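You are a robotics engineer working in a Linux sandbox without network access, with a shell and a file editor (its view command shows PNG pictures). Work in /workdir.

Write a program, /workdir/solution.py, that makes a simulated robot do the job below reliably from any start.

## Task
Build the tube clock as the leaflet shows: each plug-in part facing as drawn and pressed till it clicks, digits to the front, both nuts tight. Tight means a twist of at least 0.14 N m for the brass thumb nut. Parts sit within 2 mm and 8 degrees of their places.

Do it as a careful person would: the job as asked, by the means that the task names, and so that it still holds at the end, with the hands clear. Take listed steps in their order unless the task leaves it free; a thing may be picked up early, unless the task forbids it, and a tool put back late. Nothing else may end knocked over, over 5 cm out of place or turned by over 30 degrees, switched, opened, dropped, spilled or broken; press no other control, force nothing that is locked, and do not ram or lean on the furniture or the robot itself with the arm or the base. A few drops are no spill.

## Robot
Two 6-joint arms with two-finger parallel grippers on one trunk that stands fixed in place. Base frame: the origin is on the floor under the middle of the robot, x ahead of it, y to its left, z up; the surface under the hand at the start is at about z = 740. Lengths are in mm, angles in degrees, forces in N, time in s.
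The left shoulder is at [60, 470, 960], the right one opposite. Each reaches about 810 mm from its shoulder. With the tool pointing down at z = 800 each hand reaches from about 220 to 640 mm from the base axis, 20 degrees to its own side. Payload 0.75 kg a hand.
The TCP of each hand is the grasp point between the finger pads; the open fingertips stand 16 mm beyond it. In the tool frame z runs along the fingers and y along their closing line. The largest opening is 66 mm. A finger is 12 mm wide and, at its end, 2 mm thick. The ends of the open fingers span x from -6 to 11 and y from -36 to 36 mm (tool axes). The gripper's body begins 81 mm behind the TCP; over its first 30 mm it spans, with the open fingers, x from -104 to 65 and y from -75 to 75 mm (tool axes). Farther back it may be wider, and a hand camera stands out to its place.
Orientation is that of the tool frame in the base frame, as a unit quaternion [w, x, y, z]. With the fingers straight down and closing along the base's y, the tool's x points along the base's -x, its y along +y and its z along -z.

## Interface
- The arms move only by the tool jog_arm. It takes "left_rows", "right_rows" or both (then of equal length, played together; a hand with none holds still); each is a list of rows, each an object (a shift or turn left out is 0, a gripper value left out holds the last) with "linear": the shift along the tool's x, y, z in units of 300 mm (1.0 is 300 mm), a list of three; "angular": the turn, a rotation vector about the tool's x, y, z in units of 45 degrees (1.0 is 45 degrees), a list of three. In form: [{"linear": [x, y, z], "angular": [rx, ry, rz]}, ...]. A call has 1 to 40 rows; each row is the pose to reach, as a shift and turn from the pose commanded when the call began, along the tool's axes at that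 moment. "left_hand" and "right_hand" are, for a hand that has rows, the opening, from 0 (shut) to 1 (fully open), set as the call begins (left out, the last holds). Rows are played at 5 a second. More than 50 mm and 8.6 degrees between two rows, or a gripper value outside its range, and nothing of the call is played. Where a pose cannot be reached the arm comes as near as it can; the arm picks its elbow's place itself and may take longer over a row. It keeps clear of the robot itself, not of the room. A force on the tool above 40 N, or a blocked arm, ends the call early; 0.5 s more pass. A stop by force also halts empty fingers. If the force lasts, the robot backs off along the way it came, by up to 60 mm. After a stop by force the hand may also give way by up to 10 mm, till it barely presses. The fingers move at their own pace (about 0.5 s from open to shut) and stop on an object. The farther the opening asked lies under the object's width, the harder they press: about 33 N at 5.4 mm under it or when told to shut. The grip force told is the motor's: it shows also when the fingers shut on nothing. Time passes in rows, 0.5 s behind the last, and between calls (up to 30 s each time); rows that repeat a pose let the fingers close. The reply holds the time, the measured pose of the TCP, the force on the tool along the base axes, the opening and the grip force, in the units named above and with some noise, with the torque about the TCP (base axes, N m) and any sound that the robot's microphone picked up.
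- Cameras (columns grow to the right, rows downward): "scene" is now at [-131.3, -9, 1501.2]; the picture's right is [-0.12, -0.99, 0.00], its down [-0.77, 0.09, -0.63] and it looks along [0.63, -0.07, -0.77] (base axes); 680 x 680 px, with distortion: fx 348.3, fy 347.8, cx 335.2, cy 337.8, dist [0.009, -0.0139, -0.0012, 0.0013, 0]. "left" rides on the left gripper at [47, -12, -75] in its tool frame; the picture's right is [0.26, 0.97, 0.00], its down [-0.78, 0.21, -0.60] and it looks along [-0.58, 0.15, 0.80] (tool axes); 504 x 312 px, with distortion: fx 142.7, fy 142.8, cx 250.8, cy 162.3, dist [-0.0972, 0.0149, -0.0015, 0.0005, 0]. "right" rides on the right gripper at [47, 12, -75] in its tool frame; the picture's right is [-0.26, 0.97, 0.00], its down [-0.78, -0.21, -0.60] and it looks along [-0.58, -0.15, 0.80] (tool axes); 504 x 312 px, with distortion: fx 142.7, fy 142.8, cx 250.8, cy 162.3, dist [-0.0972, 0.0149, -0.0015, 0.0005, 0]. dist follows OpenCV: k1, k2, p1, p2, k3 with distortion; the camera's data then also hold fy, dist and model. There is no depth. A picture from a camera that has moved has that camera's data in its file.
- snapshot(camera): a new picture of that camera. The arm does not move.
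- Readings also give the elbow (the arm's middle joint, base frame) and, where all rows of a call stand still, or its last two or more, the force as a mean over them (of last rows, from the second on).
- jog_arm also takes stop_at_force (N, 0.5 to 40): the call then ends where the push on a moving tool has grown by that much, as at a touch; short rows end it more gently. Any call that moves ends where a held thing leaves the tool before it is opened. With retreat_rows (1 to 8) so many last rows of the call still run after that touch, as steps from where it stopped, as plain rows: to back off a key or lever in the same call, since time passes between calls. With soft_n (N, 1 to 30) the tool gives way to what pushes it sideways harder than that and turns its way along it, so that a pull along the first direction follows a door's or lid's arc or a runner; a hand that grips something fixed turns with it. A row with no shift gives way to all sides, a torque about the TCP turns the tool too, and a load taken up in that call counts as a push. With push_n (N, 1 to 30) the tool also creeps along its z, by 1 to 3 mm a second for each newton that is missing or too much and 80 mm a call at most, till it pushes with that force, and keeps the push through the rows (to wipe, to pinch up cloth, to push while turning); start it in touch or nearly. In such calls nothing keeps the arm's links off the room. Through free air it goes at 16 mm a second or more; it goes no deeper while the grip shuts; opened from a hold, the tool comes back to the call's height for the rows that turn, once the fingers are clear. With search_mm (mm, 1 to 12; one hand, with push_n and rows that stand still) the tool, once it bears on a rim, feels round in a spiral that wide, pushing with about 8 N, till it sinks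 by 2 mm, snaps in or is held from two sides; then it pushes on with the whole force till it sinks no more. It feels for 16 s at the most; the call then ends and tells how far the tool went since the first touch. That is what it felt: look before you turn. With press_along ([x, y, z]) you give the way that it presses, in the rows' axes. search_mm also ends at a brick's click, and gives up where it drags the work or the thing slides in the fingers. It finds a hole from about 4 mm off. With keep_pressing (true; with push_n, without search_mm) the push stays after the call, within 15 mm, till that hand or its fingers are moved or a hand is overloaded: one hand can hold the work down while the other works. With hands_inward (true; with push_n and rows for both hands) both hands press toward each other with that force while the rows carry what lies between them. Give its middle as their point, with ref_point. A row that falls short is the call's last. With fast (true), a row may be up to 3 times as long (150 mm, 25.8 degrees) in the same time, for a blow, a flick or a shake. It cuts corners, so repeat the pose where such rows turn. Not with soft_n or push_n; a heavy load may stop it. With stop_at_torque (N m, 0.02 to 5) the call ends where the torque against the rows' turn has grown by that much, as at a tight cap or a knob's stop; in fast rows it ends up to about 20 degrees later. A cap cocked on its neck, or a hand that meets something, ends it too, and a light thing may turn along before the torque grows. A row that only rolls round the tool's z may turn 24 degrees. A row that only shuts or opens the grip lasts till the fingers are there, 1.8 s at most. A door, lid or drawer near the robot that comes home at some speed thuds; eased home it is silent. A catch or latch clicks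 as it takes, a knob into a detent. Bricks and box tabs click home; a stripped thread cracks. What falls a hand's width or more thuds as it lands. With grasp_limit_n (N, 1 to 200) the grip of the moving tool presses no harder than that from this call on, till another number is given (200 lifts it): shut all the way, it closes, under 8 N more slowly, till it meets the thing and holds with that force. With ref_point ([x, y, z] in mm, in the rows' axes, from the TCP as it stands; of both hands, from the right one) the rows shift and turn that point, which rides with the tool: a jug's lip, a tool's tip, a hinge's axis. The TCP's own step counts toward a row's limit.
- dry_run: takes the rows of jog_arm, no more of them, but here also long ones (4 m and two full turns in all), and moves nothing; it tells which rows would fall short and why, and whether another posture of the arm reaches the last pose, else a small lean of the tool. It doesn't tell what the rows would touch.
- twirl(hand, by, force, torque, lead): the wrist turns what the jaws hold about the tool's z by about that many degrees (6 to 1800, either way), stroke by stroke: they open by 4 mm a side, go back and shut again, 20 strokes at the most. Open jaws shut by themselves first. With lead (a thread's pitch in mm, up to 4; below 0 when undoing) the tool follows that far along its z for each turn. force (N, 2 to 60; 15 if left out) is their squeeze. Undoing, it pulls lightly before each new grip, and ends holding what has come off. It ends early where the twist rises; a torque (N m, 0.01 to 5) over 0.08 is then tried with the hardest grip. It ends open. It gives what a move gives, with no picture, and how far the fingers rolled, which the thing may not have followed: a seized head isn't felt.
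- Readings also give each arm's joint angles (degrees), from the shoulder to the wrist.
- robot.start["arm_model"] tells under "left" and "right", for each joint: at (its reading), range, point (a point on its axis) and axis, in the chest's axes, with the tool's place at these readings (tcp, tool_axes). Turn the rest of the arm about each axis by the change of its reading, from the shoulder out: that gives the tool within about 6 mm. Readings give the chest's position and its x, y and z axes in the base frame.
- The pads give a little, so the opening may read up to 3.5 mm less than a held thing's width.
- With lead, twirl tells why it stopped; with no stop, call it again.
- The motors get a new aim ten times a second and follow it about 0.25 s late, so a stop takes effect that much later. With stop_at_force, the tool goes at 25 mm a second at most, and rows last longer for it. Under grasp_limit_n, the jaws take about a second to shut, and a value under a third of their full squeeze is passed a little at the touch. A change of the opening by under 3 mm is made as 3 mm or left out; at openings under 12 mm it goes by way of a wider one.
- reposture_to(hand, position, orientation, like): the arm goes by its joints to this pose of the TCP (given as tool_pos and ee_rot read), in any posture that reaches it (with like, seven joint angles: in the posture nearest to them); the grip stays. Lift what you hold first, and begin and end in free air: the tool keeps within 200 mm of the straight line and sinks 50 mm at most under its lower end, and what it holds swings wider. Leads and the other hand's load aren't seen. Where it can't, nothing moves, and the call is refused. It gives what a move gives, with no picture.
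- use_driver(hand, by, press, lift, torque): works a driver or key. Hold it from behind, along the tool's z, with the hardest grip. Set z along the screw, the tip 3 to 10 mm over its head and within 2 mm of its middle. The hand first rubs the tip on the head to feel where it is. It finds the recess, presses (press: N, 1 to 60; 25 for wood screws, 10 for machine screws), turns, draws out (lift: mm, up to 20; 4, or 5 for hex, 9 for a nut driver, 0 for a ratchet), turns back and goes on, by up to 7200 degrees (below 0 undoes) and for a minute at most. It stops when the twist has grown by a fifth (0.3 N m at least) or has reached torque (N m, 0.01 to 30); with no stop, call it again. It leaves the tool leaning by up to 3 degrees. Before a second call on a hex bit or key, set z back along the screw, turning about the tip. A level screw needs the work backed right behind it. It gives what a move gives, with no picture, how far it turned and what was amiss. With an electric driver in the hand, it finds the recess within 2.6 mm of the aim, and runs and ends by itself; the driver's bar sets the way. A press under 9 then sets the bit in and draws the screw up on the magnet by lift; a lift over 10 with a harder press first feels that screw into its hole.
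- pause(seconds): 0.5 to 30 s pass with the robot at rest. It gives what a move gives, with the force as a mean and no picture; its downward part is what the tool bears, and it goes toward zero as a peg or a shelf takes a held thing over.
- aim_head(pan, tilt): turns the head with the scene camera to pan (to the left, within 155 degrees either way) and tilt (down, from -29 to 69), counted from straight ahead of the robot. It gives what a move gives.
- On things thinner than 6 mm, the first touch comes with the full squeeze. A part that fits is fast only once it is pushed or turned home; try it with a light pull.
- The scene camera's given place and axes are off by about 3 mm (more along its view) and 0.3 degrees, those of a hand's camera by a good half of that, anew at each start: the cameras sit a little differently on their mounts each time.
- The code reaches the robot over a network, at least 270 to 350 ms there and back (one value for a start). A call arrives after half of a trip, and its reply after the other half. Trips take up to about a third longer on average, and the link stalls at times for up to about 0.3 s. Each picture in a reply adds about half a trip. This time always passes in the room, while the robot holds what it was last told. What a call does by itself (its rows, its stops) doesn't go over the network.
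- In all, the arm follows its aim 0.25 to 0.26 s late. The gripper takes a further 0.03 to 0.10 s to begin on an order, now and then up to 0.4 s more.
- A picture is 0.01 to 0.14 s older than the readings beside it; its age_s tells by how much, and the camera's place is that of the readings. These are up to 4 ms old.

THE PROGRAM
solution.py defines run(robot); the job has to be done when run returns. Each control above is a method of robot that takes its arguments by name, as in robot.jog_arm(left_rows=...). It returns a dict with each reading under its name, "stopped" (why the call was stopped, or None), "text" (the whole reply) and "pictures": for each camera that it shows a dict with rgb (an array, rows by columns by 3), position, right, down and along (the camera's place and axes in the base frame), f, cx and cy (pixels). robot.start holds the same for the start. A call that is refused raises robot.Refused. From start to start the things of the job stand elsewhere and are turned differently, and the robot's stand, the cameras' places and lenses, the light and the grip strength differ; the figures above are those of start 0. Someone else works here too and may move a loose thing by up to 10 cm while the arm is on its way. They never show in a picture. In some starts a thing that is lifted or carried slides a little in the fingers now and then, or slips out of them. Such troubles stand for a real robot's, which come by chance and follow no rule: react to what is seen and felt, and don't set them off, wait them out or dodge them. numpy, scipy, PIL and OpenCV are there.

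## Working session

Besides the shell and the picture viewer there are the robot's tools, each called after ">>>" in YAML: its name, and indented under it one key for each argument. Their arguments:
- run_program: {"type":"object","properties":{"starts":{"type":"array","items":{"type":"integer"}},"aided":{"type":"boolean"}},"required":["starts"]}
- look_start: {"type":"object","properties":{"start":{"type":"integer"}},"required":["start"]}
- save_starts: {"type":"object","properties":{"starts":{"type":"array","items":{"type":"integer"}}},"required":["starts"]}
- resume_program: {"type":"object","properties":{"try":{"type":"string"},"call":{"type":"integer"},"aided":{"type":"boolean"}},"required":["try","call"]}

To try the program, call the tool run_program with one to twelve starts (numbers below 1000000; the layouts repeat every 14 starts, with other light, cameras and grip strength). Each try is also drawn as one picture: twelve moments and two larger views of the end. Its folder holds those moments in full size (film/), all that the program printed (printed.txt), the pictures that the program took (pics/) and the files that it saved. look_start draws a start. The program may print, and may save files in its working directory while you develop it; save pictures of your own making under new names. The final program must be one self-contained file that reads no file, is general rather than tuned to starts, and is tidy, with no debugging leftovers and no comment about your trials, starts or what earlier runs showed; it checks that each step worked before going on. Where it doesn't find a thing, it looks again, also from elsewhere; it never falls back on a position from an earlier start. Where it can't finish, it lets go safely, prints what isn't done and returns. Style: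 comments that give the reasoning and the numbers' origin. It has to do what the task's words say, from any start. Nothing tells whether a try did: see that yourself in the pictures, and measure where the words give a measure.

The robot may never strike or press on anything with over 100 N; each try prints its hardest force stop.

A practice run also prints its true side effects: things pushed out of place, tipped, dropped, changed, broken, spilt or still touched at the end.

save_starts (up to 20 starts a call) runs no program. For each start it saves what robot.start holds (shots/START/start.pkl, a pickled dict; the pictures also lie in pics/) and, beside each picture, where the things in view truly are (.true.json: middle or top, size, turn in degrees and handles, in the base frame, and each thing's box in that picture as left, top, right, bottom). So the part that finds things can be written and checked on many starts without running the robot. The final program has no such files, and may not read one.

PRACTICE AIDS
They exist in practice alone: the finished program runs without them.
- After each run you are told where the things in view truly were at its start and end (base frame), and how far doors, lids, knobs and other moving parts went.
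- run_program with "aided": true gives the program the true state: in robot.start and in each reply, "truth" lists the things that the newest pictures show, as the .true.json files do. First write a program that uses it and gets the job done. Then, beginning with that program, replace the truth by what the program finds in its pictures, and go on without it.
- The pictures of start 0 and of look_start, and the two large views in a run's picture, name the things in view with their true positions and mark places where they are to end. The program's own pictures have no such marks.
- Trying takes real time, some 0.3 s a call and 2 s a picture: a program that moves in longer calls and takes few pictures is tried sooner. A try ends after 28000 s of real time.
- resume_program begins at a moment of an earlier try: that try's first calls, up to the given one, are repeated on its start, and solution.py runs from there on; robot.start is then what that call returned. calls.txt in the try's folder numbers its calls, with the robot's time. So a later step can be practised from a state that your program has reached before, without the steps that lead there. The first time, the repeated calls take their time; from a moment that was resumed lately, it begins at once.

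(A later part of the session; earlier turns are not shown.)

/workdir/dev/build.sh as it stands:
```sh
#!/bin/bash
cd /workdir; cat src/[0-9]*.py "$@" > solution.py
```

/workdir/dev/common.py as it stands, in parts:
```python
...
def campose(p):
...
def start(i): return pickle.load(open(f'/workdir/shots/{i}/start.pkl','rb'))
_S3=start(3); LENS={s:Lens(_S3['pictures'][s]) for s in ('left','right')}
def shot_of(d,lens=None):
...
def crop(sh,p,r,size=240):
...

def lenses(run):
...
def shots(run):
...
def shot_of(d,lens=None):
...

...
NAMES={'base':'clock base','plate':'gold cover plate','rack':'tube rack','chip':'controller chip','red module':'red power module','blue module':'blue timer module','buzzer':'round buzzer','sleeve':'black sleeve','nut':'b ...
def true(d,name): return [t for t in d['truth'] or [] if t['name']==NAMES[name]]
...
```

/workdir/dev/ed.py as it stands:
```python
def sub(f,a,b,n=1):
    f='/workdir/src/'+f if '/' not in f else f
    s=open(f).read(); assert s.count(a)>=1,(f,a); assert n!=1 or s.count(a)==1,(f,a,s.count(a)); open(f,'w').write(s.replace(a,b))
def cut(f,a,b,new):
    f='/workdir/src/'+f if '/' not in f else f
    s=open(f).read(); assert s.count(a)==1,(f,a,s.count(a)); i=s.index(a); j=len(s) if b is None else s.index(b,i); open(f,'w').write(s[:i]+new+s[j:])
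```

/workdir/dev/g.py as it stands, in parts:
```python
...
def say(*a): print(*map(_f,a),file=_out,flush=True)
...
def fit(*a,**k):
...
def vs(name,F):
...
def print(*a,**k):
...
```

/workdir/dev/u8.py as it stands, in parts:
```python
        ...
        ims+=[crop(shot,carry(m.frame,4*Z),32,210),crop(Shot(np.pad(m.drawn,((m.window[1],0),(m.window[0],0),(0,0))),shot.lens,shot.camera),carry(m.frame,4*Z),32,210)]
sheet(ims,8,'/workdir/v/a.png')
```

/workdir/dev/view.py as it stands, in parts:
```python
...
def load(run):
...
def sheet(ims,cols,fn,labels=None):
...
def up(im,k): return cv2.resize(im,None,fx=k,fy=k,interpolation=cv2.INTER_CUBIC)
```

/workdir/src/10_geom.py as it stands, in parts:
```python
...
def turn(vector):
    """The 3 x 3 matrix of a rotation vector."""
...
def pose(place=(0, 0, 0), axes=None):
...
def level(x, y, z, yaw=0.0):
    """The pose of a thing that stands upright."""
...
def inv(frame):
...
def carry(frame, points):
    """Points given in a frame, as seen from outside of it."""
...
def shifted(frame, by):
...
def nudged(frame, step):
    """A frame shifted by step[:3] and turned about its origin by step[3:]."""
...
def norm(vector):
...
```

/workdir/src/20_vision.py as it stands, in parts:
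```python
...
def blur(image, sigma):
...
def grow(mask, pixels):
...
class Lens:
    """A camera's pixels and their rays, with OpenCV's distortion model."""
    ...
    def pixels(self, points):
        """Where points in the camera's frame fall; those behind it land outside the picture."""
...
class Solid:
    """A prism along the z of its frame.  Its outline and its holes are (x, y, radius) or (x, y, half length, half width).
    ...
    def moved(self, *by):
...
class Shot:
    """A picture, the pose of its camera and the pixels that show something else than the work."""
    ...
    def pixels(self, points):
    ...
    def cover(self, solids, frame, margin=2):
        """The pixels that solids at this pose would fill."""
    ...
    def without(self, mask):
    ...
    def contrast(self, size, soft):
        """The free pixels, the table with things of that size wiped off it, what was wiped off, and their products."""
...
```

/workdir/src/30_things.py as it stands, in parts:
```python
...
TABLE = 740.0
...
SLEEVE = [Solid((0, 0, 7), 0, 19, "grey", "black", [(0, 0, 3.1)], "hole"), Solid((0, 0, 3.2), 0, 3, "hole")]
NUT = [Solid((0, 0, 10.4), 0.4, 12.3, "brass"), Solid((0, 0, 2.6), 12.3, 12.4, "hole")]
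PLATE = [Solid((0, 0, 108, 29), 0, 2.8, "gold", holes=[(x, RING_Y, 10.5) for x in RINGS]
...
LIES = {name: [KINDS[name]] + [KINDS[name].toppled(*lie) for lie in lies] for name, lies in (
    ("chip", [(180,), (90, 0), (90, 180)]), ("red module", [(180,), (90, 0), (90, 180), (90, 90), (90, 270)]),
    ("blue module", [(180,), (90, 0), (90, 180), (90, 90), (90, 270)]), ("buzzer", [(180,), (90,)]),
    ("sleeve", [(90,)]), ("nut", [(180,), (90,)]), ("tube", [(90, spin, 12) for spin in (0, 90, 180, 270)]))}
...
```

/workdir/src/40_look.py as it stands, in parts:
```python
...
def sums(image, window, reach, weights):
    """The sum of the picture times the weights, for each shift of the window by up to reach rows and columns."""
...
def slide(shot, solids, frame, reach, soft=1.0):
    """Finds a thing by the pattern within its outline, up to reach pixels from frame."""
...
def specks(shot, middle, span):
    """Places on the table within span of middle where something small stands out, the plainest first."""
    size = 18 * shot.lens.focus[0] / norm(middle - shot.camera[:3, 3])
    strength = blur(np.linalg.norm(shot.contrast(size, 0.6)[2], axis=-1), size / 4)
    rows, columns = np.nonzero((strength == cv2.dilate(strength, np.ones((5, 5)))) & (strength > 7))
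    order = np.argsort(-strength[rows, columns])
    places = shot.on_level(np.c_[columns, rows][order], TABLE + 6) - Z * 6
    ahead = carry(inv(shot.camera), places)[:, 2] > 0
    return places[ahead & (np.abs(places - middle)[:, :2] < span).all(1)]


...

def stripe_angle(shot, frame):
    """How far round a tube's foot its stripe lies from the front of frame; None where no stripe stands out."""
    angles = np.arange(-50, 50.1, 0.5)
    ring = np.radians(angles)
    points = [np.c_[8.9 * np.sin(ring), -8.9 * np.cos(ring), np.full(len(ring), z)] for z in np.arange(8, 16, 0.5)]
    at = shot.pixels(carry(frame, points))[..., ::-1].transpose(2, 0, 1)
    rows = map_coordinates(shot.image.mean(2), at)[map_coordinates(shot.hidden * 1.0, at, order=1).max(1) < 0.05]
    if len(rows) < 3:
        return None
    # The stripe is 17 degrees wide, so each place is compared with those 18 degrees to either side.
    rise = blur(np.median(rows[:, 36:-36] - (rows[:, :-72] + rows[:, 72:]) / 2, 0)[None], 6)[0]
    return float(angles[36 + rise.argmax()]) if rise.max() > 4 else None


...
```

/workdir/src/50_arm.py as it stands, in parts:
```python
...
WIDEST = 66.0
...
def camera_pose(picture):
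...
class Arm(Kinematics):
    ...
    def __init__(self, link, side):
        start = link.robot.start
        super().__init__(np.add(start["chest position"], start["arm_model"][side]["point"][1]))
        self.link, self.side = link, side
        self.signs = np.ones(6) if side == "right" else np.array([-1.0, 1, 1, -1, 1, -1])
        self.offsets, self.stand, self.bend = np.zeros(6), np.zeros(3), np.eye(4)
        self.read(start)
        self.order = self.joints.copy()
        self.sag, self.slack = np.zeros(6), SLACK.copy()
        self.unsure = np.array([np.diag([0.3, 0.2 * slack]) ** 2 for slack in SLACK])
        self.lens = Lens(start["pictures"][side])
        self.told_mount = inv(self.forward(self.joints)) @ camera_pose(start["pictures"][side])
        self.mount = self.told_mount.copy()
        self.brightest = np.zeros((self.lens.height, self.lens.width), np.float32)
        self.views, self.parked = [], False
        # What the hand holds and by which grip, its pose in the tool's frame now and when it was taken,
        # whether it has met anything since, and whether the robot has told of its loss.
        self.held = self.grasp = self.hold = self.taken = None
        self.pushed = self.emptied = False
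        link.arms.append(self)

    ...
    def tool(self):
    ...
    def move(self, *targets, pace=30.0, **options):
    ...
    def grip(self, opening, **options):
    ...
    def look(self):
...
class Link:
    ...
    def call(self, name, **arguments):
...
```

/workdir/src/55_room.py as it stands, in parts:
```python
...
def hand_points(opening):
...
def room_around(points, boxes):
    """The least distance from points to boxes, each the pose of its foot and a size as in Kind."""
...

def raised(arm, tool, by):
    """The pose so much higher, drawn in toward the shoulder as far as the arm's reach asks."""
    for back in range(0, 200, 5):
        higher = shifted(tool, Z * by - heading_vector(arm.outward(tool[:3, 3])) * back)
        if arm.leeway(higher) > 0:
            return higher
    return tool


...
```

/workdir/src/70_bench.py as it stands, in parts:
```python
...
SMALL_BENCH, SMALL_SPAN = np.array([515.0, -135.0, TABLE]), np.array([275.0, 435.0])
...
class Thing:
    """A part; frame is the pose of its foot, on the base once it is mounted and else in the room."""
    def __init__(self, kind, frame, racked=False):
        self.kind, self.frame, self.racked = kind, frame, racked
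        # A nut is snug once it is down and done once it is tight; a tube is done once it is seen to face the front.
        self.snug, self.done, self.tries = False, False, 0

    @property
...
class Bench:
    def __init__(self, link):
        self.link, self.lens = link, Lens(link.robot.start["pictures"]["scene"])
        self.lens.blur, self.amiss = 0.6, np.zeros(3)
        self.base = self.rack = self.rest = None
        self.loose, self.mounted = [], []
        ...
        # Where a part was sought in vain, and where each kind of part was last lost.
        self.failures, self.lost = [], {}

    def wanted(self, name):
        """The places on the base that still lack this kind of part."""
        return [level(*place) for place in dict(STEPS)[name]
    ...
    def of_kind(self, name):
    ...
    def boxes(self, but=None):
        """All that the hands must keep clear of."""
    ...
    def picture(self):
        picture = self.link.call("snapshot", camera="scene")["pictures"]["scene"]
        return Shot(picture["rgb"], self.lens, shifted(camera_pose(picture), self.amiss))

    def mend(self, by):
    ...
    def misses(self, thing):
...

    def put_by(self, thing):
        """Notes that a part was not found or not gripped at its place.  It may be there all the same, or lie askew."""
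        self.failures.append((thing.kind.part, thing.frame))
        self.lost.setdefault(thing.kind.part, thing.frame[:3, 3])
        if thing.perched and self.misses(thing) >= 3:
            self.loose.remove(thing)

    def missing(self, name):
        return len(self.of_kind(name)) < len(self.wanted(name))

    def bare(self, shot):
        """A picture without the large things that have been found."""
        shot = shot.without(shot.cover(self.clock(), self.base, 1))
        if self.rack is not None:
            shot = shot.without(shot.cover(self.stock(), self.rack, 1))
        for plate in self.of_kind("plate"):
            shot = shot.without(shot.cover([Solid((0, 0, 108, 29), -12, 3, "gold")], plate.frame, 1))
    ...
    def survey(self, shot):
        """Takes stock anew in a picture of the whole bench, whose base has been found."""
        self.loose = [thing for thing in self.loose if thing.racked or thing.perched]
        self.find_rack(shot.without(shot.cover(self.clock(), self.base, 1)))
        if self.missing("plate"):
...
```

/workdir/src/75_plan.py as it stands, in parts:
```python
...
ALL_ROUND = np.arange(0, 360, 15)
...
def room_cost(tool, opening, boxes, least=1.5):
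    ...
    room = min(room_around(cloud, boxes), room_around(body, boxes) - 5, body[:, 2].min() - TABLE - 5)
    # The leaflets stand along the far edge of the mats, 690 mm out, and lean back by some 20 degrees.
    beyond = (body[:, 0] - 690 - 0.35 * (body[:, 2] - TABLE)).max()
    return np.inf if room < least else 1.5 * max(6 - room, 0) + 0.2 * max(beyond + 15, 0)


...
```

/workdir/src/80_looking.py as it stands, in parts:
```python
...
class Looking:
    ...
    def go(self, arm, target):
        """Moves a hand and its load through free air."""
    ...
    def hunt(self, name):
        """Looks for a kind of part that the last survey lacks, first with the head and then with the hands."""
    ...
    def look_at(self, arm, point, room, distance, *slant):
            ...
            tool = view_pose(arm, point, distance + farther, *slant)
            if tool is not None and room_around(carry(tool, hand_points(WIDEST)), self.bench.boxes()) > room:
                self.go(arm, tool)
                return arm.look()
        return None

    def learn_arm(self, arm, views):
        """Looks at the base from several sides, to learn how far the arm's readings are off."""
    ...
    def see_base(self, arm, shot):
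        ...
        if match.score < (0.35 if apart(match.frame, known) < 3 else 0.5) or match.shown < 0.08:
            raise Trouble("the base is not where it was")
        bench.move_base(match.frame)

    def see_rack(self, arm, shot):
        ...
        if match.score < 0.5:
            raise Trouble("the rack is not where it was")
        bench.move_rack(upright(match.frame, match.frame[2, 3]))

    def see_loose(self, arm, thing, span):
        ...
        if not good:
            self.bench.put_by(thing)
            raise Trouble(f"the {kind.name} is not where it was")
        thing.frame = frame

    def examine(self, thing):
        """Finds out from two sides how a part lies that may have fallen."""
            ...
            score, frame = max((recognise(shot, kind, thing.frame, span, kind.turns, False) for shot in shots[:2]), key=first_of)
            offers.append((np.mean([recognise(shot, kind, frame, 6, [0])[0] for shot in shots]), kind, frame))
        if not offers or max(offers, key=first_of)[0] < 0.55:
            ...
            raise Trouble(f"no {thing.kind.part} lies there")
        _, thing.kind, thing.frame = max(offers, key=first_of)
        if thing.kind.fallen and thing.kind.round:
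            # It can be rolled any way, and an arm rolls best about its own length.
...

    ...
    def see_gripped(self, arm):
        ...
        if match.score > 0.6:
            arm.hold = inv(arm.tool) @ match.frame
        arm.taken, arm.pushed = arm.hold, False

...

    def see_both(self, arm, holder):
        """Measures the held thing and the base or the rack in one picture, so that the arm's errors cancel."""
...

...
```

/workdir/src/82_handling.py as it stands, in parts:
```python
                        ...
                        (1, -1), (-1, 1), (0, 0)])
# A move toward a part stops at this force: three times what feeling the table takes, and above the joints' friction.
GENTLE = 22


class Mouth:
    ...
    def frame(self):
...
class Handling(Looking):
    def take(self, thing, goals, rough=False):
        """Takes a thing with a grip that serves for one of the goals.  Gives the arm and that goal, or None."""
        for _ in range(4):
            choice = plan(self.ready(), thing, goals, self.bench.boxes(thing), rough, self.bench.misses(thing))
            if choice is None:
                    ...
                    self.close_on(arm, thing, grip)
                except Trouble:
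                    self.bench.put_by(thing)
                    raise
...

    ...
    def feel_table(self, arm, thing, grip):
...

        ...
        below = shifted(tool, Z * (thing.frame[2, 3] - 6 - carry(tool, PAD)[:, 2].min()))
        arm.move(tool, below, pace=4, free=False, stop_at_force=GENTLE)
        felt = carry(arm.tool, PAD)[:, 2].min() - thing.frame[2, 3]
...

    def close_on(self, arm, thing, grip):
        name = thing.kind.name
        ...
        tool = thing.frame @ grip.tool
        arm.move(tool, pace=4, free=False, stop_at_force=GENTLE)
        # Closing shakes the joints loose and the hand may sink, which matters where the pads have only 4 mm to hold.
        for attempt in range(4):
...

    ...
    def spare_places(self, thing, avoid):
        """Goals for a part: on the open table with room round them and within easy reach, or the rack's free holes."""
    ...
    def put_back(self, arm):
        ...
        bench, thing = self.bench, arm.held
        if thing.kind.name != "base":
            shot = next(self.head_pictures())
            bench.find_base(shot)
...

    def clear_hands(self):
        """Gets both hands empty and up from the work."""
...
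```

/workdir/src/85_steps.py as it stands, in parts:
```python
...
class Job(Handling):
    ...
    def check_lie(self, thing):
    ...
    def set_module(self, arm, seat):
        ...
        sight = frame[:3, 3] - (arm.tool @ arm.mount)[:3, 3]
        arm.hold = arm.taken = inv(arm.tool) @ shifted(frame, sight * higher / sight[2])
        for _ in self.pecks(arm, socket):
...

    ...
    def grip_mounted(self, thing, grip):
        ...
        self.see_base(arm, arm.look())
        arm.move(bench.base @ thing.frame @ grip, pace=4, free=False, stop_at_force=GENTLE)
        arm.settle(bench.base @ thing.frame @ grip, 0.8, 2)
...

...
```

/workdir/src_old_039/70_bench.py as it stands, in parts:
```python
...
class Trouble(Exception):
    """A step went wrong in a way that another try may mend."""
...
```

```bash
cd /workdir/dev; export OMP_NUM_THREADS=1; cat > v2.py <<'E'
from common import *
# strengths of specks: true parts against the rest
T=[];J=[]
for i in range(14):
    s=start(i); p=s['pictures']['scene']; lens=Lens(p); lens.blur=.6; sh=Shot(p['rgb'],lens,campose(p))
    tr=json.load(open(glob.glob(f'/workdir/shots/{i}/pics/*scene.true.json')[0])); tr=tr['things'] if isinstance(tr,dict) else tr
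    size=18*lens.focus[0]/norm(SMALL_BENCH-sh.camera[:3,3]); st=blur(np.linalg.norm(sh.contrast(size,.6)[2],axis=-1),size/4)
    P=specks(sh,SMALL_BENCH,SMALL_SPAN); px=np.round(sh.pixels(P+6*Z)).astype(int); v=st[px[:,1],px[:,0]]
    o=[]
    for t in tr:
        n=[k for k in LIES if NAMES[k]==t['name'] and k!='tube']
        if n:
            d=np.linalg.norm(P[:,:2]-t['centre'][:2],axis=1); near=d<20
            o.append((v[near].max() if near.any() else 0,n[0][:3]))
    print(i,' '.join('%s%.0f'%(n,a) for a,n in sorted(o)[:5]),'| all',len(P),'>12:',(v>12).sum(),'>20:',(v>20).sum())
r=shots('048_start15'); d=r[108]; lens=lenses('048_start15')['scene']; sh=Shot(d['rgb'],lens,campose(d['picture']))
size=18*lens.focus[0]/norm(SMALL_BENCH-sh.camera[:3,3]); st=blur(np.linalg.norm(sh.contrast(size,.6)[2],axis=-1),size/4)
P=specks(sh,SMALL_BENCH,SMALL_SPAN); px=np.round(sh.pixels(P+6*Z)).astype(int); v=st[px[:,1],px[:,0]]
im=up(d['rgb'],2.2).copy()
for q,a in zip(px,v): cv2.putText(im,'%d'%a,tuple((q*2.2).astype(int).tolist()),0,.4,(255,0,255),1)
sheet([im[350:1100,300:1450]],1,'/workdir/v/a.png')
E
timeout 500 python v2.py
```

```text
0 nut65 chi71 blu77 red80 nut80 | all 249 >12: 158 >20: 109
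1 chi59 blu60 buz65 nut67 nut74 | all 200 >12: 132 >20: 103
2 nut0 red0 chi86 nut101 blu110 | all 289 >12: 195 >20: 120
3 nut94 nut102 red119 chi135 blu143 | all 258 >12: 200 >20: 146
4 blu48 nut50 chi53 red54 buz76 | all 229 >12: 149 >20: 114
5 chi62 nut64 nut65 buz68 red77 | all 196 >12: 132 >20: 97
6 nut61 blu73 chi77 nut81 buz89 | all 299 >12: 181 >20: 123
7 nut60 blu65 chi74 red81 sle86 | all 169 >12: 99 >20: 81
8 blu0 nut0 red0 nut77 chi80 | all 220 >12: 133 >20: 98
9 chi76 nut82 buz82 nut89 red103 | all 210 >12: 158 >20: 106
10 nut0 chi73 blu76 nut80 buz91 | all 287 >12: 175 >20: 113
11 chi52 nut52 nut55 red68 blu75 | all 199 >12: 123 >20: 102
12 nut50 nut67 red78 chi80 sle97 | all 226 >12: 150 >20: 108
13 nut69 red71 chi77 blu86 nut87 | all 251 >12: 160 >20: 105
```

View /workdir/v/a.png

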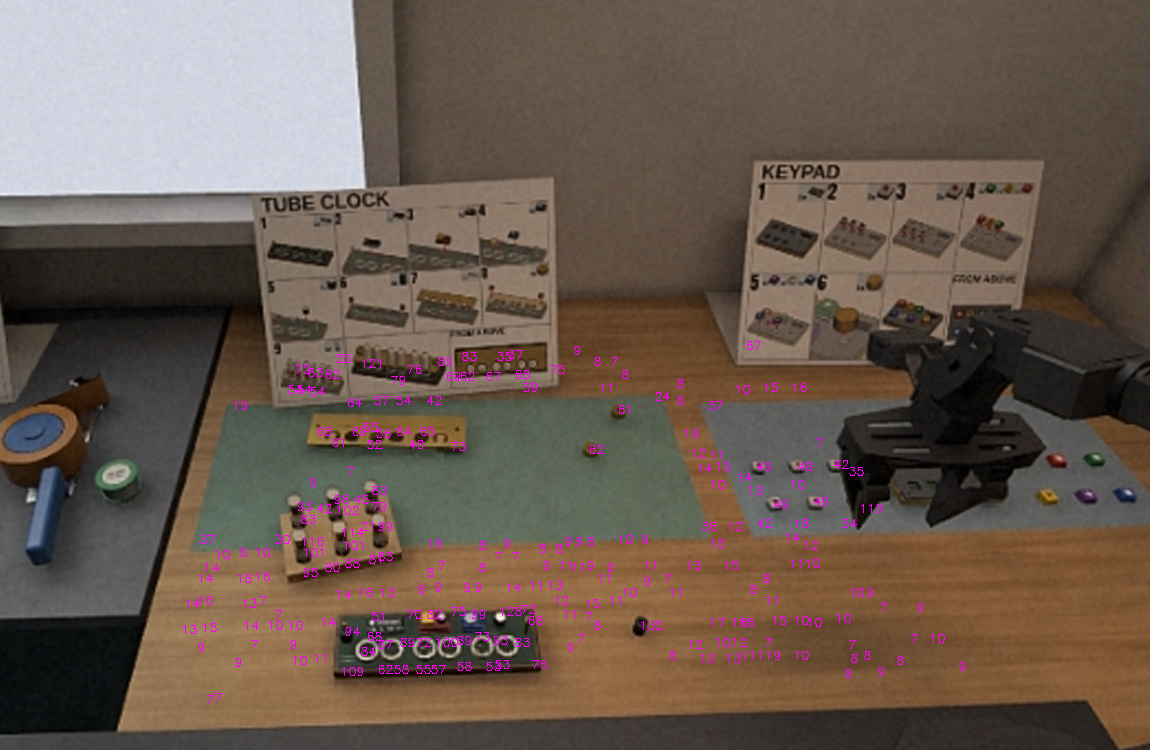

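```bash
cd /workdir/dev; export OMP_NUM_THREADS=1; cat > e1.py <<'E'
from ed import *
sub('40_look.py','''    """Places on the table within span of middle where something small stands out, the plainest first."""
''','''    """Places on the table within span of middle where something small stands out, the plainest first.

    The parts differ from the table by 45 grey levels or more, and its grain by under 25.
    """
''')
sub('40_look.py','(strength > 7))','(strength > 26))')
sub('40_look.py','''def stripe_angle(''','''def same_place(before, after, inside):
    """Whether the pattern that a picture has in the inside pixels lies within a pixel of there in a later one."""
    rows, columns = np.nonzero(inside)
    if len(rows) < 10:
        return False
    left, top, right, bottom = window = columns.min(), rows.min(), columns.max() + 1, rows.max() + 1
    first, second = (blur(np.log(image + 25), 0.6) - blur(np.log(image + 25), 2.6) for image in (before, after))
    weights = inside[top:bottom, left:right]
    pattern = (first[top:bottom, left:right] - first[inside].mean(0)) * weights[..., None]
    scale = np.sqrt(sums((second ** 2).sum(-1), window, 3, weights) * (pattern ** 2).sum() + 1e-6)
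    scores = cv2.resize(sums(second, window, 3, pattern) / scale, None, fx=9, fy=9, interpolation=cv2.INTER_CUBIC)
    shift = np.subtract(np.unravel_index(scores.argmax(), scores.shape), np.floor_divide(scores.shape, 2)) / 9
    return scores.max() > 0.3 and norm(shift) < 0.9


def stripe_angle(''')
sub('50_arm.py','''        # What the hand holds and by which grip, its pose in the tool's frame now and when it was taken,
        # whether it has met anything since, and whether the robot has told of its loss.
        self.held = self.grasp = self.hold = self.taken = None
''','''        # What the hand holds and by which grip, its pose in the tool's frame and the picture that told so,
        # whether it has met anything since, and whether the robot has told of its loss.
        self.held = self.grasp = self.hold = self.glimpse = None
''')
cut('80_looking.py','        arm.taken, arm.pushed = arm.hold, False','    def see_both(','''        arm.glimpse, arm.pushed = shot.image, False

    def see_held(self, arm, shot):
        """Measures how the held thing sits in the fingers.

        The pads fix it across them.  By its weight it slides down or swings; after a push it may be anywhere along them.
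        """
        kind, pivot = arm.held.kind, pose(arm.grasp.pivot)
        solids = [solid.moved(*-arm.grasp.pivot) for solid in kind.visible]
        shot = Shot(shot.image, shot.lens, arm.mount, shot.hidden)
        # The busy board behind a small part can mislead a fit, so there is none while the part shows as before.
        inside = ~grow(shot.hidden | ~shot.cover(kind.visible, arm.hold, 0), 1 if kind.name == "tube" else 2)
        if not kind.large and same_place(arm.glimpse, shot.image, inside):
            return 1.0
        doubt = (1.5, 1.5, 2, 2, 5, 1.5) if kind.large else (1.5 if arm.pushed else 0.4, 0.3, 2, 0.5, 3, 0.5)
        match = fit(shot, solids, arm.hold @ pivot, doubt, (2, 1, 0))
        if match.score < 0.55:
            starts = [nudged(arm.hold @ pivot, (0, 0, sunk, 0, swing, 0)) for sunk in (0, 4) for swing in (-16, -8, 0, 8, 16)]
            slid = max((fit(shot, solids, start, (1.5, 0.3, 2, 0.5, 5, 0.5), (2, 1, 0)) for start in starts), key=score_of)
            match = slid if slid.score > match.score + 0.12 else match
        if match.score > 0.55:
            arm.hold, arm.glimpse = match.frame @ inv(pivot), shot.image
        return match.score

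''')
sub('82_handling.py','''# A move toward a part stops at this force: three times what feeling the table takes, and above the joints' friction.
GENTLE = 22
''','')
sub('82_handling.py','arm.move(tool, below, pace=4, free=False, stop_at_force=GENTLE)','arm.move(tool, below, pace=4, free=False)')
sub('82_handling.py','''        arm.move(tool, pace=4, free=False, stop_at_force=GENTLE)
''','''        self.descend(arm, tool)
''')
sub('82_handling.py','''    def close_on(self''','''    def descend(self, arm, tool):
        """Lets the open fingers down round a thing.  The joints are so soft that a finger that lands on it does no harm."""
        arm.move(tool, pace=4, free=False)
        if arm.tool[2, 3] > tool[2, 3] + 5:
            raise Trouble("a finger has come down on something")

    def close_on(self''')
sub('85_steps.py','arm.move(bench.base @ thing.frame @ grip, pace=4, free=False, stop_at_force=GENTLE)','self.descend(arm, bench.base @ thing.frame @ grip)')
sub('85_steps.py','arm.hold = arm.taken = inv','arm.hold = inv')
sub('70_bench.py','''        self.kind, self.frame, self.racked = kind, frame, racked
''','''        self.kind, self.frame, self.racked = kind, frame, racked
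        # Whether a hand's camera has made sure of it, and how often a hand has failed to take it.
        self.seen, self.fumbles = False, 0
''')
cut('70_bench.py','    def put_by(self','    def missing(','''    def put_by(self, thing):
        """Notes that a part was not found at its place.  It may be there all the same, and lie askew."""
        thing.seen = False
        self.failures.append((thing.kind.part, thing.frame))
        self.lost.setdefault(thing.kind.part, thing.frame[:3, 3])
        if thing.perched and self.misses(thing) >= 3:
            self.loose.remove(thing)

    def fumble(self, thing):
        """Notes that a part was not got hold of.  It may have toppled, and at every third time it is doubted."""
        thing.fumbles += 1
        self.lost.setdefault(thing.kind.part, thing.frame[:3, 3])
        if thing.fumbles % 3 == 0:
            self.put_by(thing)

''')
sub('70_bench.py','if thing.racked or thing.perched]','if thing.racked or thing.perched or thing.seen]')
sub('70_bench.py','''        picture = self.link.call("snapshot", camera="scene")["pictures"]["scene"]
        return Shot(picture["rgb"], self.lens, shifted(camera_pose(picture), self.amiss))
''','''        """A picture by the head camera, without the hands."""
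        picture = self.link.call("snapshot", camera="scene")["pictures"]["scene"]
        shot = Shot(picture["rgb"], self.lens, shifted(camera_pose(picture), self.amiss))
        hands = np.zeros(shot.hidden.shape, np.uint8)
        for arm in self.link.arms:
            cv2.fillPoly(hands, [cv2.convexHull(shot.pixels(carry(arm.tool, hand_points(WIDEST))).astype(np.int32))], 1)
        return shot.without(grow(hands, 6))
''')
sub('70_bench.py','''        self.failures, self.lost = [], {}
''','''        self.failures, self.lost = [], {}
        # Whether a hand has missed the base or the rack since the head last looked.
        self.stale = False
''')
sub('80_looking.py','''            raise Trouble("the base is not where it was")''','''            bench.stale = True
            raise Trouble("the base is not where it was")''')
sub('80_looking.py','''            raise Trouble("the rack is not where it was")''','''            bench.stale = True
            raise Trouble("the rack is not where it was")''')
sub('70_bench.py','''        self.loose = [thing for thing in self.loose if''','''        self.stale, self.loose = False, [thing for thing in self.loose if''')
sub('82_handling.py','''        if thing.kind.name != "base":
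            shot = next''','''        if bench.stale and thing.kind.name != "base":
            shot = next''')
sub('82_handling.py','''                except Trouble:
                    self.bench.put_by(thing)''','''                except Trouble:
                    self.bench.fumble(thing)''')
sub('82_handling.py','''            self.bench.put_by(thing)
            raise Trouble(f"the {thing.kind.name} is out of reach")''','''            self.bench.fumble(thing)
            raise Trouble(f"the {thing.kind.name} is out of reach")''')
sub('82_handling.py','rough, self.bench.misses(thing))','rough, thing.fumbles + self.bench.misses(thing))')
sub('80_looking.py','''        thing.frame = frame

    def examine''','''        thing.frame, thing.seen = frame, True

    def examine''')
sub('80_looking.py','offers.append((np.mean([','offers.append((np.median([')
sub('80_looking.py','''        _, thing.kind, thing.frame = max(offers, key=first_of)
''','''        (_, thing.kind, thing.frame), thing.seen = max(offers, key=first_of), True
''')
sub('80_looking.py','''            if tool is not None and room_around(carry(tool, hand_points(WIDEST)), self.bench.boxes()) > room:
                self.go(arm, tool)
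                return arm.look()
        return None

    def learn_arm''','''            cloud = None if tool is None else carry(tool, hand_points(WIDEST))
            if tool is not None and room_around(cloud, self.bench.boxes()) > room and room_ahead(cloud) > 0:
                self.go(arm, tool)
                return arm.look()
        return None

    def learn_arm''')
sub('75_plan.py','''    # The leaflets stand along the far edge of the mats, 690 mm out, and lean back by some 20 degrees.
    beyond = (body[:, 0] - 690 - 0.35 * (body[:, 2] - TABLE)).max()
    return np.inf if room < least else 1.5 * max(6 - room, 0) + 0.2 * max(beyond + 15, 0)''','''    return np.inf if room < least else 1.5 * max(6 - room, 0) + 0.2 * max(15 - room_ahead(body), 0)''')
sub('55_room.py','''def raised(''','''def room_ahead(points):
    """How far points are from the leaflets, which stand along the mats' far edge and lean back by some 20 degrees."""
    return float((690 + 0.35 * (points[:, 2] - TABLE) - points[:, 0]).min())


def raised(''')
E
python e1.py; grep -n "taken" ../src/*.py | grep "arm.taken"; cat > v3.py <<'E'
from common import *
M={'old':NUT,'new':[Solid((0,0,10.4),3.5,12.3,'brass'),Solid((0,0,7),0,3.5,'brass'),NUT[1]],'n2':[Solid((0,0,10.4),2.5,12.3,'brass'),Solid((0,0,7),0,2.5,'brass'),NUT[1]],'n5':[Solid((0,0,10.4),5,12.3,'brass'),Solid((0,0,7),0,5,'brass'),NUT[1]]}
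R={k:[] for k in M}
for run in ('043_start14','043_start18','043_start21','043_start24','043_start23','043_start22'):
    S=shots(run)
    for i,d in enumerate(S):
        if d['tag']=='see_gripped' and d['held'][0]=='nut':
            for e in S[i-2:i+1]:
                sh=shot_of(e); t=min(true(e,'nut'),key=lambda t:norm(np.array(t['centre'])-sh.camera[:3,3]))
                F=slide(sh,NUT,level(*t['centre'][:2],TABLE),8)[1]
                for k,m in M.items():
                    r=fit(sh,m,F,(4,4,.5,.1,.1,.01)); R[k].append((r.score,*(r.frame[:3,3])))
for k in M: a=np.array(R[k]); print(k,np.median(a[:,0]),a[:,0].mean(),np.abs(a-np.array(R['old']))[:,1:].mean(0))
E
timeout 500 python v3.py
```

```text
old 0.8944869935512543 0.8657940044585202 [0. 0. 0.]
new 0.9393262285739183 0.9124964666552842 [0.71 0.31 0.06]
n2 0.929093886166811 0.8975622829877667 [0.44 0.26 0.04]
n5 0.9130830392241478 0.8813869784482651 [1.02 0.4  0.08]
```

```bash
cd /workdir/dev; export OMP_NUM_THREADS=1; cat > e2.py <<'E'
from ed import *
sub('30_things.py','''NUT = [Solid((0, 0, 10.4), 0.4, 12.3, "brass"), Solid((0, 0, 2.6), 12.3, 12.4, "hole")]''','''NUT = [Solid((0, 0, 10.4), 3.5, 12.3, "brass"), Solid((0, 0, 7), 0.1, 3.5, "brass"),
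       Solid((0, 0, 2.6), 12.3, 12.4, "hole"), Solid((0, 0, 3.3), 0, 0.1, "hole")]''')
E
python e2.py; cat >> g.py <<'E'
Thing.seen=False; Thing.fumbles=0; Bench.stale=False
E
cat > x.py <<'E'
RESUME=('048_start23',66)
def drop(job,name,tilt,height):
    b=job.bench
    thing=min(b.of_kind(name),key=lambda t:t.frame[0,3])
    if name=='tube': goals=[(0,level(400,-60,TABLE,yaw)) for yaw in ALL_ROUND]
    else: goals=job.spare_places(thing,b.base)
    arm,goal=job.take(thing,goals,rough=True)
    tool=shifted(goal@inv(arm.hold),height*Z); job.go(arm,tool)
    tool=max((pose(tool[:3,3],turn(tool[:3,1]*s*tilt)@tool[:3,:3]) for s in (1,-1)),key=arm.leeway); arm.move(tool)
    arm.grip(60); arm.held=None; b.lost[name]=arm.tool[:3,3]; arm.move(arm.tool@pose(-50*Z))
def mend(job,name):
    b=job.bench
    for k in range(5):
        try:
            job.clear_hands(); job.survey()
            if not b.of_kind(name): job.hunt(name)
            thing=min(b.of_kind(name),key=lambda t:norm(t.frame[:3,3]-b.lost[name])); job.check_lie(thing); say('STANDS',name,vs(name,thing.frame)); return
        except Trouble as t: print('Trouble',t)
def main(job):
    for name,tilt,h in (('chip',50,70),('red module',50,70),('buzzer',50,60),('sleeve',50,50),('nut',60,70),('blue module',60,70)):
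        say('=== DROP',name)
        try: drop(job,name,tilt,h)
        except Trouble as t: print('Trouble in drop',t)
        mend(job,name)
E
./build.sh dev/g.py dev/x.py
```

```text
(no output)
```

>>> resume_program:
  try: "048_start23"
  call: 66
  aided: true

```text
start 23: the program ran to its end; ended at 1455 s after 444 calls; force stops 0; side effects: none; picture: runs/049_start23/film.png
truly, at the start (base frame, mm): clock base middle [319.0, -158.0, 764.0], turned -97.0 degrees; gold cover plate middle [591.0, 47.0, 753.0], turned -91.0 degrees; black sleeve middle [444.0, -260.0, 749.0], turned -166.0 degrees; black sleeve middle [409.0, -56.0, 749.0], turned -157.0 degrees; controller chip middle [451.0, 43.0, 744.0], turned 75.0 degrees; red power module middle [472.0, -114.0, 748.0], turned -15.0 degrees; blue timer module middle [653.0, -415.0, 746.0], turned 104.0 degrees; brass thumb nut middle [563.0, -254.0, 746.0], turned -18.0 degrees; brass thumb nut middle [659.0, -135.0, 746.0], turned -87.0 degrees; digit tube middle [400.0, 260.0, 778.0], turned -77.0 degrees; digit tube middle [404.0, 214.0, 778.0], turned -99.0 degrees; digit tube middle [408.0, 168.0, 778.0], turned -60.0 degrees; digit tube middle [451.0, 265.0, 778.0], turned -90.0 degrees; digit tube middle [456.0, 219.0, 778.0], turned -73.0 degrees; digit tube middle [460.0, 173.0, 778.0], turned -113.0 degrees; tube rack middle [430.0, 216.0, 748.0], turned -85.0 degrees
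truly, at the end (base frame, mm): clock base middle [297.0, -20.0, 764.0], turned -90.0 degrees; gold cover plate middle [591.0, 47.0, 753.0], turned -91.0 degrees; black sleeve middle [444.0, -260.0, 749.0], turned -166.0 degrees; black sleeve middle [515.0, -276.0, 749.0], turned -36.0 degrees; controller chip middle [289.0, 140.0, 744.0], turned 179.0 degrees; red power module middle [428.0, -111.0, 748.0], turned -40.0 degrees; blue timer module middle [516.0, -388.0, 746.0], turned 167.0 degrees; brass thumb nut middle [534.0, -218.0, 746.0], turned -19.0 degrees; brass thumb nut middle [659.0, -135.0, 746.0], turned -87.0 degrees; digit tube middle [400.0, 260.0, 778.0], turned -77.0 degrees; digit tube middle [404.0, 214.0, 778.0], turned -99.0 degrees; digit tube middle [408.0, 168.0, 778.0], turned -60.0 degrees; digit tube middle [451.0, 265.0, 778.0], turned -90.0 degrees; digit tube middle [456.0, 219.0, 778.0], turned -73.0 degrees; digit tube middle [460.0, 173.0, 778.0], turned -113.0 degrees; key switch middle [545.0, -451.0, 748.0], turned -100.0 degrees
Trouble the upturned buzzer is not where it was
Trouble the upturned buzzer is not where it was
Trouble the upturned buzzer is not where it was
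Trouble the fallen buzzer is out of reach
Trouble the fallen buzzer is not where it was
Trouble in drop a pose is beyond the right arm's reach
Trouble a finger has come down on something beside the fallen sleeve
Trouble no blue module lies there
Trouble no blue module lies there
Trouble no blue module lies there
Trouble the upturned blue module is not where it was
Trouble no blue module lies there
```

```bash
cd /workdir; grep -v "^ line\|== recover" runs/049_start23/out.txt | sed 's/^survey \(#[0-9]*\).*/survey \1/' | cut -c1-200
```

```text
=== DROP chip
  plan chip [451.4 44.5] 72.0 left lean 5 roll -0 w 36 to [415.0 100.0] leeway 10.38 23.62
   loose #0 chip 0.80 moved [-0.9 1.5 1.8] err [-0.5 3.0 -0.0] -1.2
   loose #1 chip 0.84 moved [0.3 -0.2 0.9] err [-0.2 2.8 -0.0] -0.3
   table left 0.56 err [-0.5 2.8 0.6] -0.3
   gripped #2 0.88 moved [-2.5 0.1 0.2 0.5] tip 3.5 err [-1.4 3.0 0.6] -0.8
  took chip open 35.3 grip 33.5 call 87

survey #3
  examined #6 upturned chip [466.0 73.1] err [0.0 2.1] tilt 180 z [740.0, 748.0]
  lies #6 chi 0.26 0.11 0.02 | upt 0.70 0.87 0.79 | fal 0.47 0.39 0.20 | fal 0.47 0.39 0.21
  plan upturned chip [466.0 73.1] 74.5 none
  plan upturned chip [466.0 73.1] 74.5 left lean -0 roll -0 w 16 to [415.0 100.0] leeway 10.04 20.82
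   loose #7 upturned chip 0.77 moved [-0.0 -0.8 0.9] err [0.0 1.4] tilt 180 z [740.0, 748.0]
   loose #8 upturned chip 0.55 moved [-0.7 -0.3 -0.9] err [-0.6 1.1] tilt 180 z [740.0, 748.0]
   table left -0.27 err [-0.6 1.2] tilt 180 z [740.0, 748.0]
   gripped #9 0.71 moved [-0.6 0.5 -0.0 -0.4] tip 2.88 err [-0.8 0.8] tilt 180 z [740.0, 748.0]
  took upturned chip open 14.4 grip 32.5 call 117
  examined #12 upturned chip [416.3 99.2] err [-1.7 3.2] tilt 180 z [740.0, 748.0]
  lies #12 chi 0.30 0.08 -0.01 | upt 0.68 0.83 0.86 | fal 0.37 0.46 -0.02 | fal 0.33 0.46 -0.07
  plan upturned chip [416.3 99.2] -0.93 right lean 45 roll -0 w 36 to [293.5 152.0] leeway 6.9 5.88
   loose #13 upturned chip 0.85 moved [2.6 -0.1 1.6] err [0.9 3.0] tilt 180 z [740.0, 748.0]
   loose #14 upturned chip 0.75 moved [-0.2 -0.7 -0.2] err [0.6 2.4] tilt 180 z [740.0, 748.0]
   table right 0.42 err [0.5 1.4] tilt 180 z [740.0, 748.0]
   gripped #15 0.65 moved [0.1 0.2 -0.0 0.3] tip 3.48 err [0.6 1.4] tilt 180 z [740.0, 748.0]
  took upturned chip open 34.9 grip 32.7 call 151
  examined #18 chip [288.6 142.3] err [-0.4 2.3 0.0] 1.0
  lies #18 chi 0.73 0.73 0.82 | upt 0.33 0.19 0.10 | fal 0.33 0.28 0.36 | fal 0.33 0.28 0.34
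STANDS chip err [-0.4 2.3 0.0] 1.0
=== DROP red module
  plan red module [477.1 -110.8] -20.0 right lean -0 roll -0 w 30 to [415.0 -125.0] leeway 12.93 23.3
   loose #19 red module 0.94 moved [-3.7 -1.8 5.6] err [1.3 1.4 0.0] 0.6
   loose #20 red module 0.94 moved [0.3 0.2 0.2] err [1.6 1.6 0.0] 0.8
   table right 0.13 err [1.6 1.6 0.1] 0.8
   gripped #21 0.95 moved [-0.3 -0.1 0.0 -0.0] tip 2.23 err [1.1 1.7 -0.4] 0.8
  took red module open 29.2 grip 33.2 call 188

survey #22
  examined #25 red module [428.6 -109.6] err [0.6 1.4 -0.5] -0.2
  lies #25 red 0.93 0.92 0.87 | upt 0.00 0.00 0.00 | fal 0.09 -0.15 0.07 | fal 0.24 -0.02 -0.00 | fal 0.11 -0.05 -0.30 | fal 0.36 -0.08 0.16
STANDS red module err [0.6 1.4 -0.5] -0.2
=== DROP buzzer
  plan buzzer [521.0 -119.1] 0.0 right lean 10 roll -0 w 12 to [465.0 -150.0] leeway 14.03 25.32
   loose #26 buzzer 0.99 moved [-3.6 -1.5 -0.0] err [0.4 1.4 -0.0]
   loose #27 buzzer 0.99 moved [0.1 0.4 0.0] err [0.5 1.9 -0.0]
   table right -0.17 err [0.6 1.9 -0.2]
   gripped #28 0.95 moved [1.2 -0.2 -0.2 0.0] tip 2.1 err [0.9 2.0 -0.2]
  took buzzer open 10.4 grip 33.2 call 224

survey #29
  examined #32 upturned buzzer [459.2 -158.9] err [1.2 2.1] tilt 180 z [740.0, 752.0]
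  lies #32 buz 0.00 0.88 0.00 | upt 0.96 0.96 0.94 | fal 0.73 0.83 0.80
  plan upturned buzzer [459.2 -158.9] 37.94 right lean 45 roll -0 w 12 to [346.0 -200.0] leeway 11.45 15.32
>> Trouble the upturned buzzer is not where it was call 242 cpu 69
survey #34
  examined #37 upturned buzzer [459.2 -159.0] err [1.2 2.0] tilt 180 z [740.0, 752.0]
  lies #37 buz 0.00 0.86 0.00 | upt 0.97 0.95 0.95 | fal 0.71 0.81 0.75
  plan upturned buzzer [459.2 -159.0] 37.92 right lean 45 roll -0 w 12 to [346.0 -200.0] leeway 11.46 15.32
>> Trouble the upturned buzzer is not where it was call 256 cpu 80
survey #39
  examined #42 upturned buzzer [459.4 -159.0] err [1.4 2.0] tilt 180 z [740.0, 752.0]
  lies #42 buz 0.00 0.86 0.00 | upt 0.97 0.96 0.94 | fal 0.73 0.82 0.74
  plan upturned buzzer [459.4 -159.0] 37.91 right lean 45 roll -0 w 12 to [346.0 -200.0] leeway 11.44 15.32
>> Trouble the upturned buzzer is not where it was call 270 cpu 91
survey #44
  examined #47 fallen buzzer [733.5 -184.0] 
  lies #47 buz 0.53 0.47 0.50 | upt 0.00 0.00 0.00 | fal 0.80 0.00 0.63
  plan fallen buzzer [733.5 -184.0] -179.97 none
  plan fallen buzzer [733.5 -184.0] -179.97 none
>> Trouble the fallen buzzer is out of reach call 281 cpu 104
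survey #48
  examined #51 fallen buzzer [720.4 -205.4] 
  lies #51 buz 0.56 0.53 0.51 | upt 0.00 0.71 0.00 | fal 0.53 0.81 0.64
  plan fallen buzzer [720.4 -205.4] -149.84 none
  plan fallen buzzer [720.4 -205.4] -149.84 right lean 40 roll -0 w 12.0 to [515.0 -225.0] leeway 0.4 13.34
>> Trouble the fallen buzzer is not where it was call 295 cpu 121
=== DROP sleeve
  plan sleeve [410.0 -53.3] 0.0 right lean -0 roll -0 w 14 to [390.0 -175.0] leeway 14.2 31.08
   loose #53 sleeve 0.97 moved [-0.8 -0.8 -0.0] err [0.2 1.9 0.0]
   loose #54 sleeve 0.96 moved [0.6 0.0 -0.0] err [0.8 1.9 0.0]
   table right 0.17 err [0.8 1.9 0.2]
   gripped #55 0.95 moved [-0.1 -0.0 -0.0 0.0] tip 1.3 err [0.6 2.2 0.2]
  took sleeve open 12.2 grip 32.8 call 309
>> Trouble in drop a pose is beyond the right arm's reach call 312 cpu 123
survey #56
  examined #59 fallen sleeve [452.7 -146.0] err [0.7 1.0] tilt 90 z [737.0, 756.0]
  lies #59 sle 0.30 0.37 0.35 | fal 0.86 0.89 0.85
  plan fallen sleeve [452.7 -146.0] -31.85 right lean 40 roll 0 w 14.0 to [346.9 -200.0] leeway 6.19 15.45
   loose #60 fallen sleeve 0.90 moved [-1.1 -0.7 0.0] err [-0.4 0.3] tilt 90 z [737.0, 756.0]
   loose #61 fallen sleeve 0.88 moved [-0.0 0.2 0.2] err [-0.4 0.5] tilt 90 z [737.0, 756.0]
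>> Trouble a finger has come down on something beside the fallen sleeve call 330 cpu 137
survey #62
  examined #65 fallen sleeve [453.1 -145.9] err [1.1 1.1] tilt 90 z [737.0, 756.0]
  lies #65 sle 0.09 0.33 0.25 | fal 0.87 0.89 0.90
  plan fallen sleeve [453.1 -145.9] -31.11 none
  plan fallen sleeve [453.1 -145.9] -31.11 right lean -10 roll -0 w 19.0 to [465.0 -200.0] leeway 18.61 19.45
   loose #66 fallen sleeve 0.84 moved [-0.3 1.2 0.7] err [0.8 2.3] tilt 90 z [737.0, 756.0]
   loose #67 fallen sleeve 0.88 moved [-0.0 -0.0 0.2] err [0.8 2.3] tilt 90 z [737.0, 756.0]
   table right 0.14 err [0.7 2.3] tilt 90 z [737.0, 756.0]
   gripped #68 0.81 moved [-0.6 1.8 -0.1 -0.0] tip 2.04 err [1.8 4.0] tilt 90 z [738.0, 756.0]
  took fallen sleeve open 18.7 grip 32.9 call 355
  examined #71 fallen sleeve [465.1 -201.7] err [1.1 1.3] tilt 90 z [737.0, 756.0]
  lies #71 sle 0.49 0.63 0.56 | fal 0.88 0.92 0.94
  plan fallen sleeve [465.1 -201.7] -1.65 right lean 45 roll -0 w 14.0 to [518.5 -281.0] leeway 26.41 17.2
   loose #72 fallen sleeve 0.90 moved [0.2 -1.8 -0.0] err [1.3 -0.5] tilt 90 z [737.0, 756.0]
   loose #73 fallen sleeve 0.86 moved [-0.7 -0.4 0.8] err [0.5 -0.9] tilt 90 z [737.0, 756.0]
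   table right -0.38 err [0.6 -0.2] tilt 90 z [737.0, 756.0]
   gripped #74 0.65 moved [-2.0 -0.1 1.9 0.5] tip 2.7 err [0.9 1.6] tilt 91 z [738.0, 757.0]
  took fallen sleeve open 12.2 grip 32.8 call 383
  examined #77 sleeve [516.2 -274.4] err [1.2 1.6 0.0] tilt 180
  lies #77 sle 0.96 0.97 0.96 | fal 0.49 0.53 0.64
STANDS sleeve err [1.2 1.6 0.0] tilt 180
=== DROP nut
  plan nut [565.8 -250.4] 0.0 right lean -0 roll -0 w 21.0 to [515.0 -225.0] leeway 12.7 19.63
   loose #78 nut 0.96 moved [-3.3 -2.9 0.0] err [-0.5 0.7 0.0]
   loose #79 nut 0.96 moved [1.2 0.5 0.0] err [0.7 1.2 0.0]
   table right 0.1 err [0.7 1.1 0.1]
   gripped #80 0.95 moved [-0.5 -0.0 -0.0 0.0] tip 2.3 err [1.1 1.4 0.1]
  took nut open 19.1 grip 33.2 call 413
survey #81
  examined #84 nut [535.1 -216.7] err [1.1 1.3 0.0]
  lies #84 nut 0.97 0.95 0.90 | upt 0.74 0.61 0.56 | fal 0.28 0.46 0.13
STANDS nut err [1.1 1.3 0.0]
=== DROP blue module
  plan blue module [659.9 -412.6] 90.0 right lean 20 roll -0 w 20 to [515.0 -375.0] leeway 15.72 13.97
   loose #85 blue module 0.88 moved [-5.8 -1.8 12.9] err [1.1 0.6 -0.5] -1.1
  plan blue module [654.1 -414.4] 102.85 right lean 30 roll 0 w 20 to [515.0 -375.0] leeway 16.4 26.33
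   loose #86 blue module 0.91 moved [1.0 0.2 0.9] err [2.0 0.7 -0.5] -0.2
   loose #87 blue module 0.91 moved [-0.6 0.0 -0.6] err [1.4 0.8 -0.5] -0.8
   table right 0.58 err [0.7 0.7 0.1] -0.8
   gripped #88 0.87 moved [-0.1 0.3 0.1 -0.8] tip 3.5 err [0.8 1.9 0.1] 1.1
  took blue module open 19.1 grip 32.9 call 448
survey #89
  lies #92 blu -0.37 0.24 0.00 | upt -0.14 0.39 0.29 | fal -0.81 0.23 0.25 | fal -0.25 0.27 0.13 | fal 0.17 0.35 0.42 | fal -0.29 0.21 0.09
>> Trouble no blue module lies there call 463 cpu 184
survey #93
  lies #96 blu -0.97 0.22 0.10 | upt -0.18 0.40 0.27 | fal -0.54 0.21 0.28 | fal -0.16 0.23 0.27 | fal 0.17 0.32 0.42 | fal -0.17 0.21 0.27
>> Trouble no blue module lies there call 474 cpu 194
survey #97
  lies #100 blu -2.46 -6.25 -5.35 | upt 0.29 0.00 0.00 | fal -2.09 -8.20 -7.20 | fal -1.86 -10.19 -6.56 | fal -2.42 0.00 -8.04 | fal -2.37 -9.56 -7.60
>> Trouble no blue module lies there call 485 cpu 204
survey #101
  examined #104 upturned blue module [700.0 -460.4] err [184.0 -72.4] tilt 180 z [740.0, 752.0]
  lies #104 blu 0.04 -1.06 0.23 | upt 0.81 0.00 0.83 | fal 0.53 -1.80 0.32 | fal 0.43 -1.45 0.00 | fal 0.53 -1.05 0.00 | fal 0.42 -1.66 0.36
  plan upturned blue module [700.0 -460.4] 174.59 none
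  plan upturned blue module [700.0 -460.4] 174.59 right lean 35 roll 0 w 18 to [490.0 -325.0] leeway 14.96 22.66
>> Trouble the upturned blue module is not where it was call 499 cpu 220
survey #106
  lies #109 blu -0.89 0.23 -0.02 | upt -0.09 0.41 0.18 | fal -0.45 0.20 0.10 | fal -0.25 0.31 0.13 | fal 0.09 0.31 -0.04 | fal -0.07 0.24 0.27
>> Trouble no blue module lies there call 510 cpu 230
```

```bash
cd /workdir/dev; export OMP_NUM_THREADS=1; cat > v4.py <<'E'
from common import *
S=load('049'); ims=[];L=[]
for i,n in ((30,'buzzer'),(33,'buzzer'),(90,'blue module'),(91,'blue module'),(92,'blue module'),(4,'chip'),(5,'chip'),(14,'chip'),(60,'sleeve'),(61,'sleeve')):
    d=S[i]; sh=shot_of(d); t=true(d,n)
    if not t: p=(459,-159,746)
    else: t=min(t,key=lambda t:norm(np.array(t['centre'])-sh.camera[:3,3])); p=t['centre']; print(i,t)
    ims.append(crop(sh,p,28,330)); L.append(i)
sheet(ims,5,'/workdir/v/a.png',L)
E
python v4.py | cut -c1-250
```

```text
pics 111 log 110
30 {'name': 'round buzzer', 'centre': [458.0, -161.0, 746.0], 'size': [12.0, 12.0, 12.0], 'yaw': -65.0, 'tilt': 180, 'foot_top_z': [740.0, 752.0]}
33 {'name': 'round buzzer', 'centre': [458.0, -161.0, 746.0], 'size': [12.0, 12.0, 12.0], 'yaw': -65.0, 'tilt': 180, 'foot_top_z': [740.0, 752.0]}
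90 {'name': 'blue timer module', 'centre': [516.0, -388.0, 746.0], 'size': [20.0, 18.0, 12.0], 'yaw': 167.0, 'tilt': 180, 'foot_top_z': [740.0, 752.0]}
91 {'name': 'blue timer module', 'centre': [516.0, -388.0, 746.0], 'size': [20.0, 18.0, 12.0], 'yaw': 167.0, 'tilt': 180, 'foot_top_z': [740.0, 752.0]}
92 {'name': 'blue timer module', 'centre': [516.0, -388.0, 746.0], 'size': [20.0, 18.0, 12.0], 'yaw': 167.0, 'tilt': 180, 'foot_top_z': [740.0, 752.0]}
4 {'name': 'controller chip', 'centre': [466.0, 71.0, 744.0], 'size': [36.0, 16.0, 8.0], 'yaw': 75.0, 'tilt': 180, 'foot_top_z': [740.0, 748.0]}
5 {'name': 'controller chip', 'centre': [466.0, 71.0, 744.0], 'size': [36.0, 16.0, 8.0], 'yaw': 75.0, 'tilt': 180, 'foot_top_z': [740.0, 748.0]}
14 {'name': 'controller chip', 'centre': [418.0, 96.0, 744.0], 'size': [36.0, 16.0, 8.0], 'yaw': 0.0, 'tilt': 180, 'foot_top_z': [740.0, 748.0]}
60 {'name': 'black sleeve', 'centre': [444.0, -260.0, 749.0], 'size': [14.0, 14.0, 19.0], 'yaw': -166.0, 'tilt': 0, 'foot_top_z': [740.0, 759.0]}
61 {'name': 'black sleeve', 'centre': [444.0, -260.0, 749.0], 'size': [14.0, 14.0, 19.0], 'yaw': -166.0, 'tilt': 0, 'foot_top_z': [740.0, 759.0]}
```

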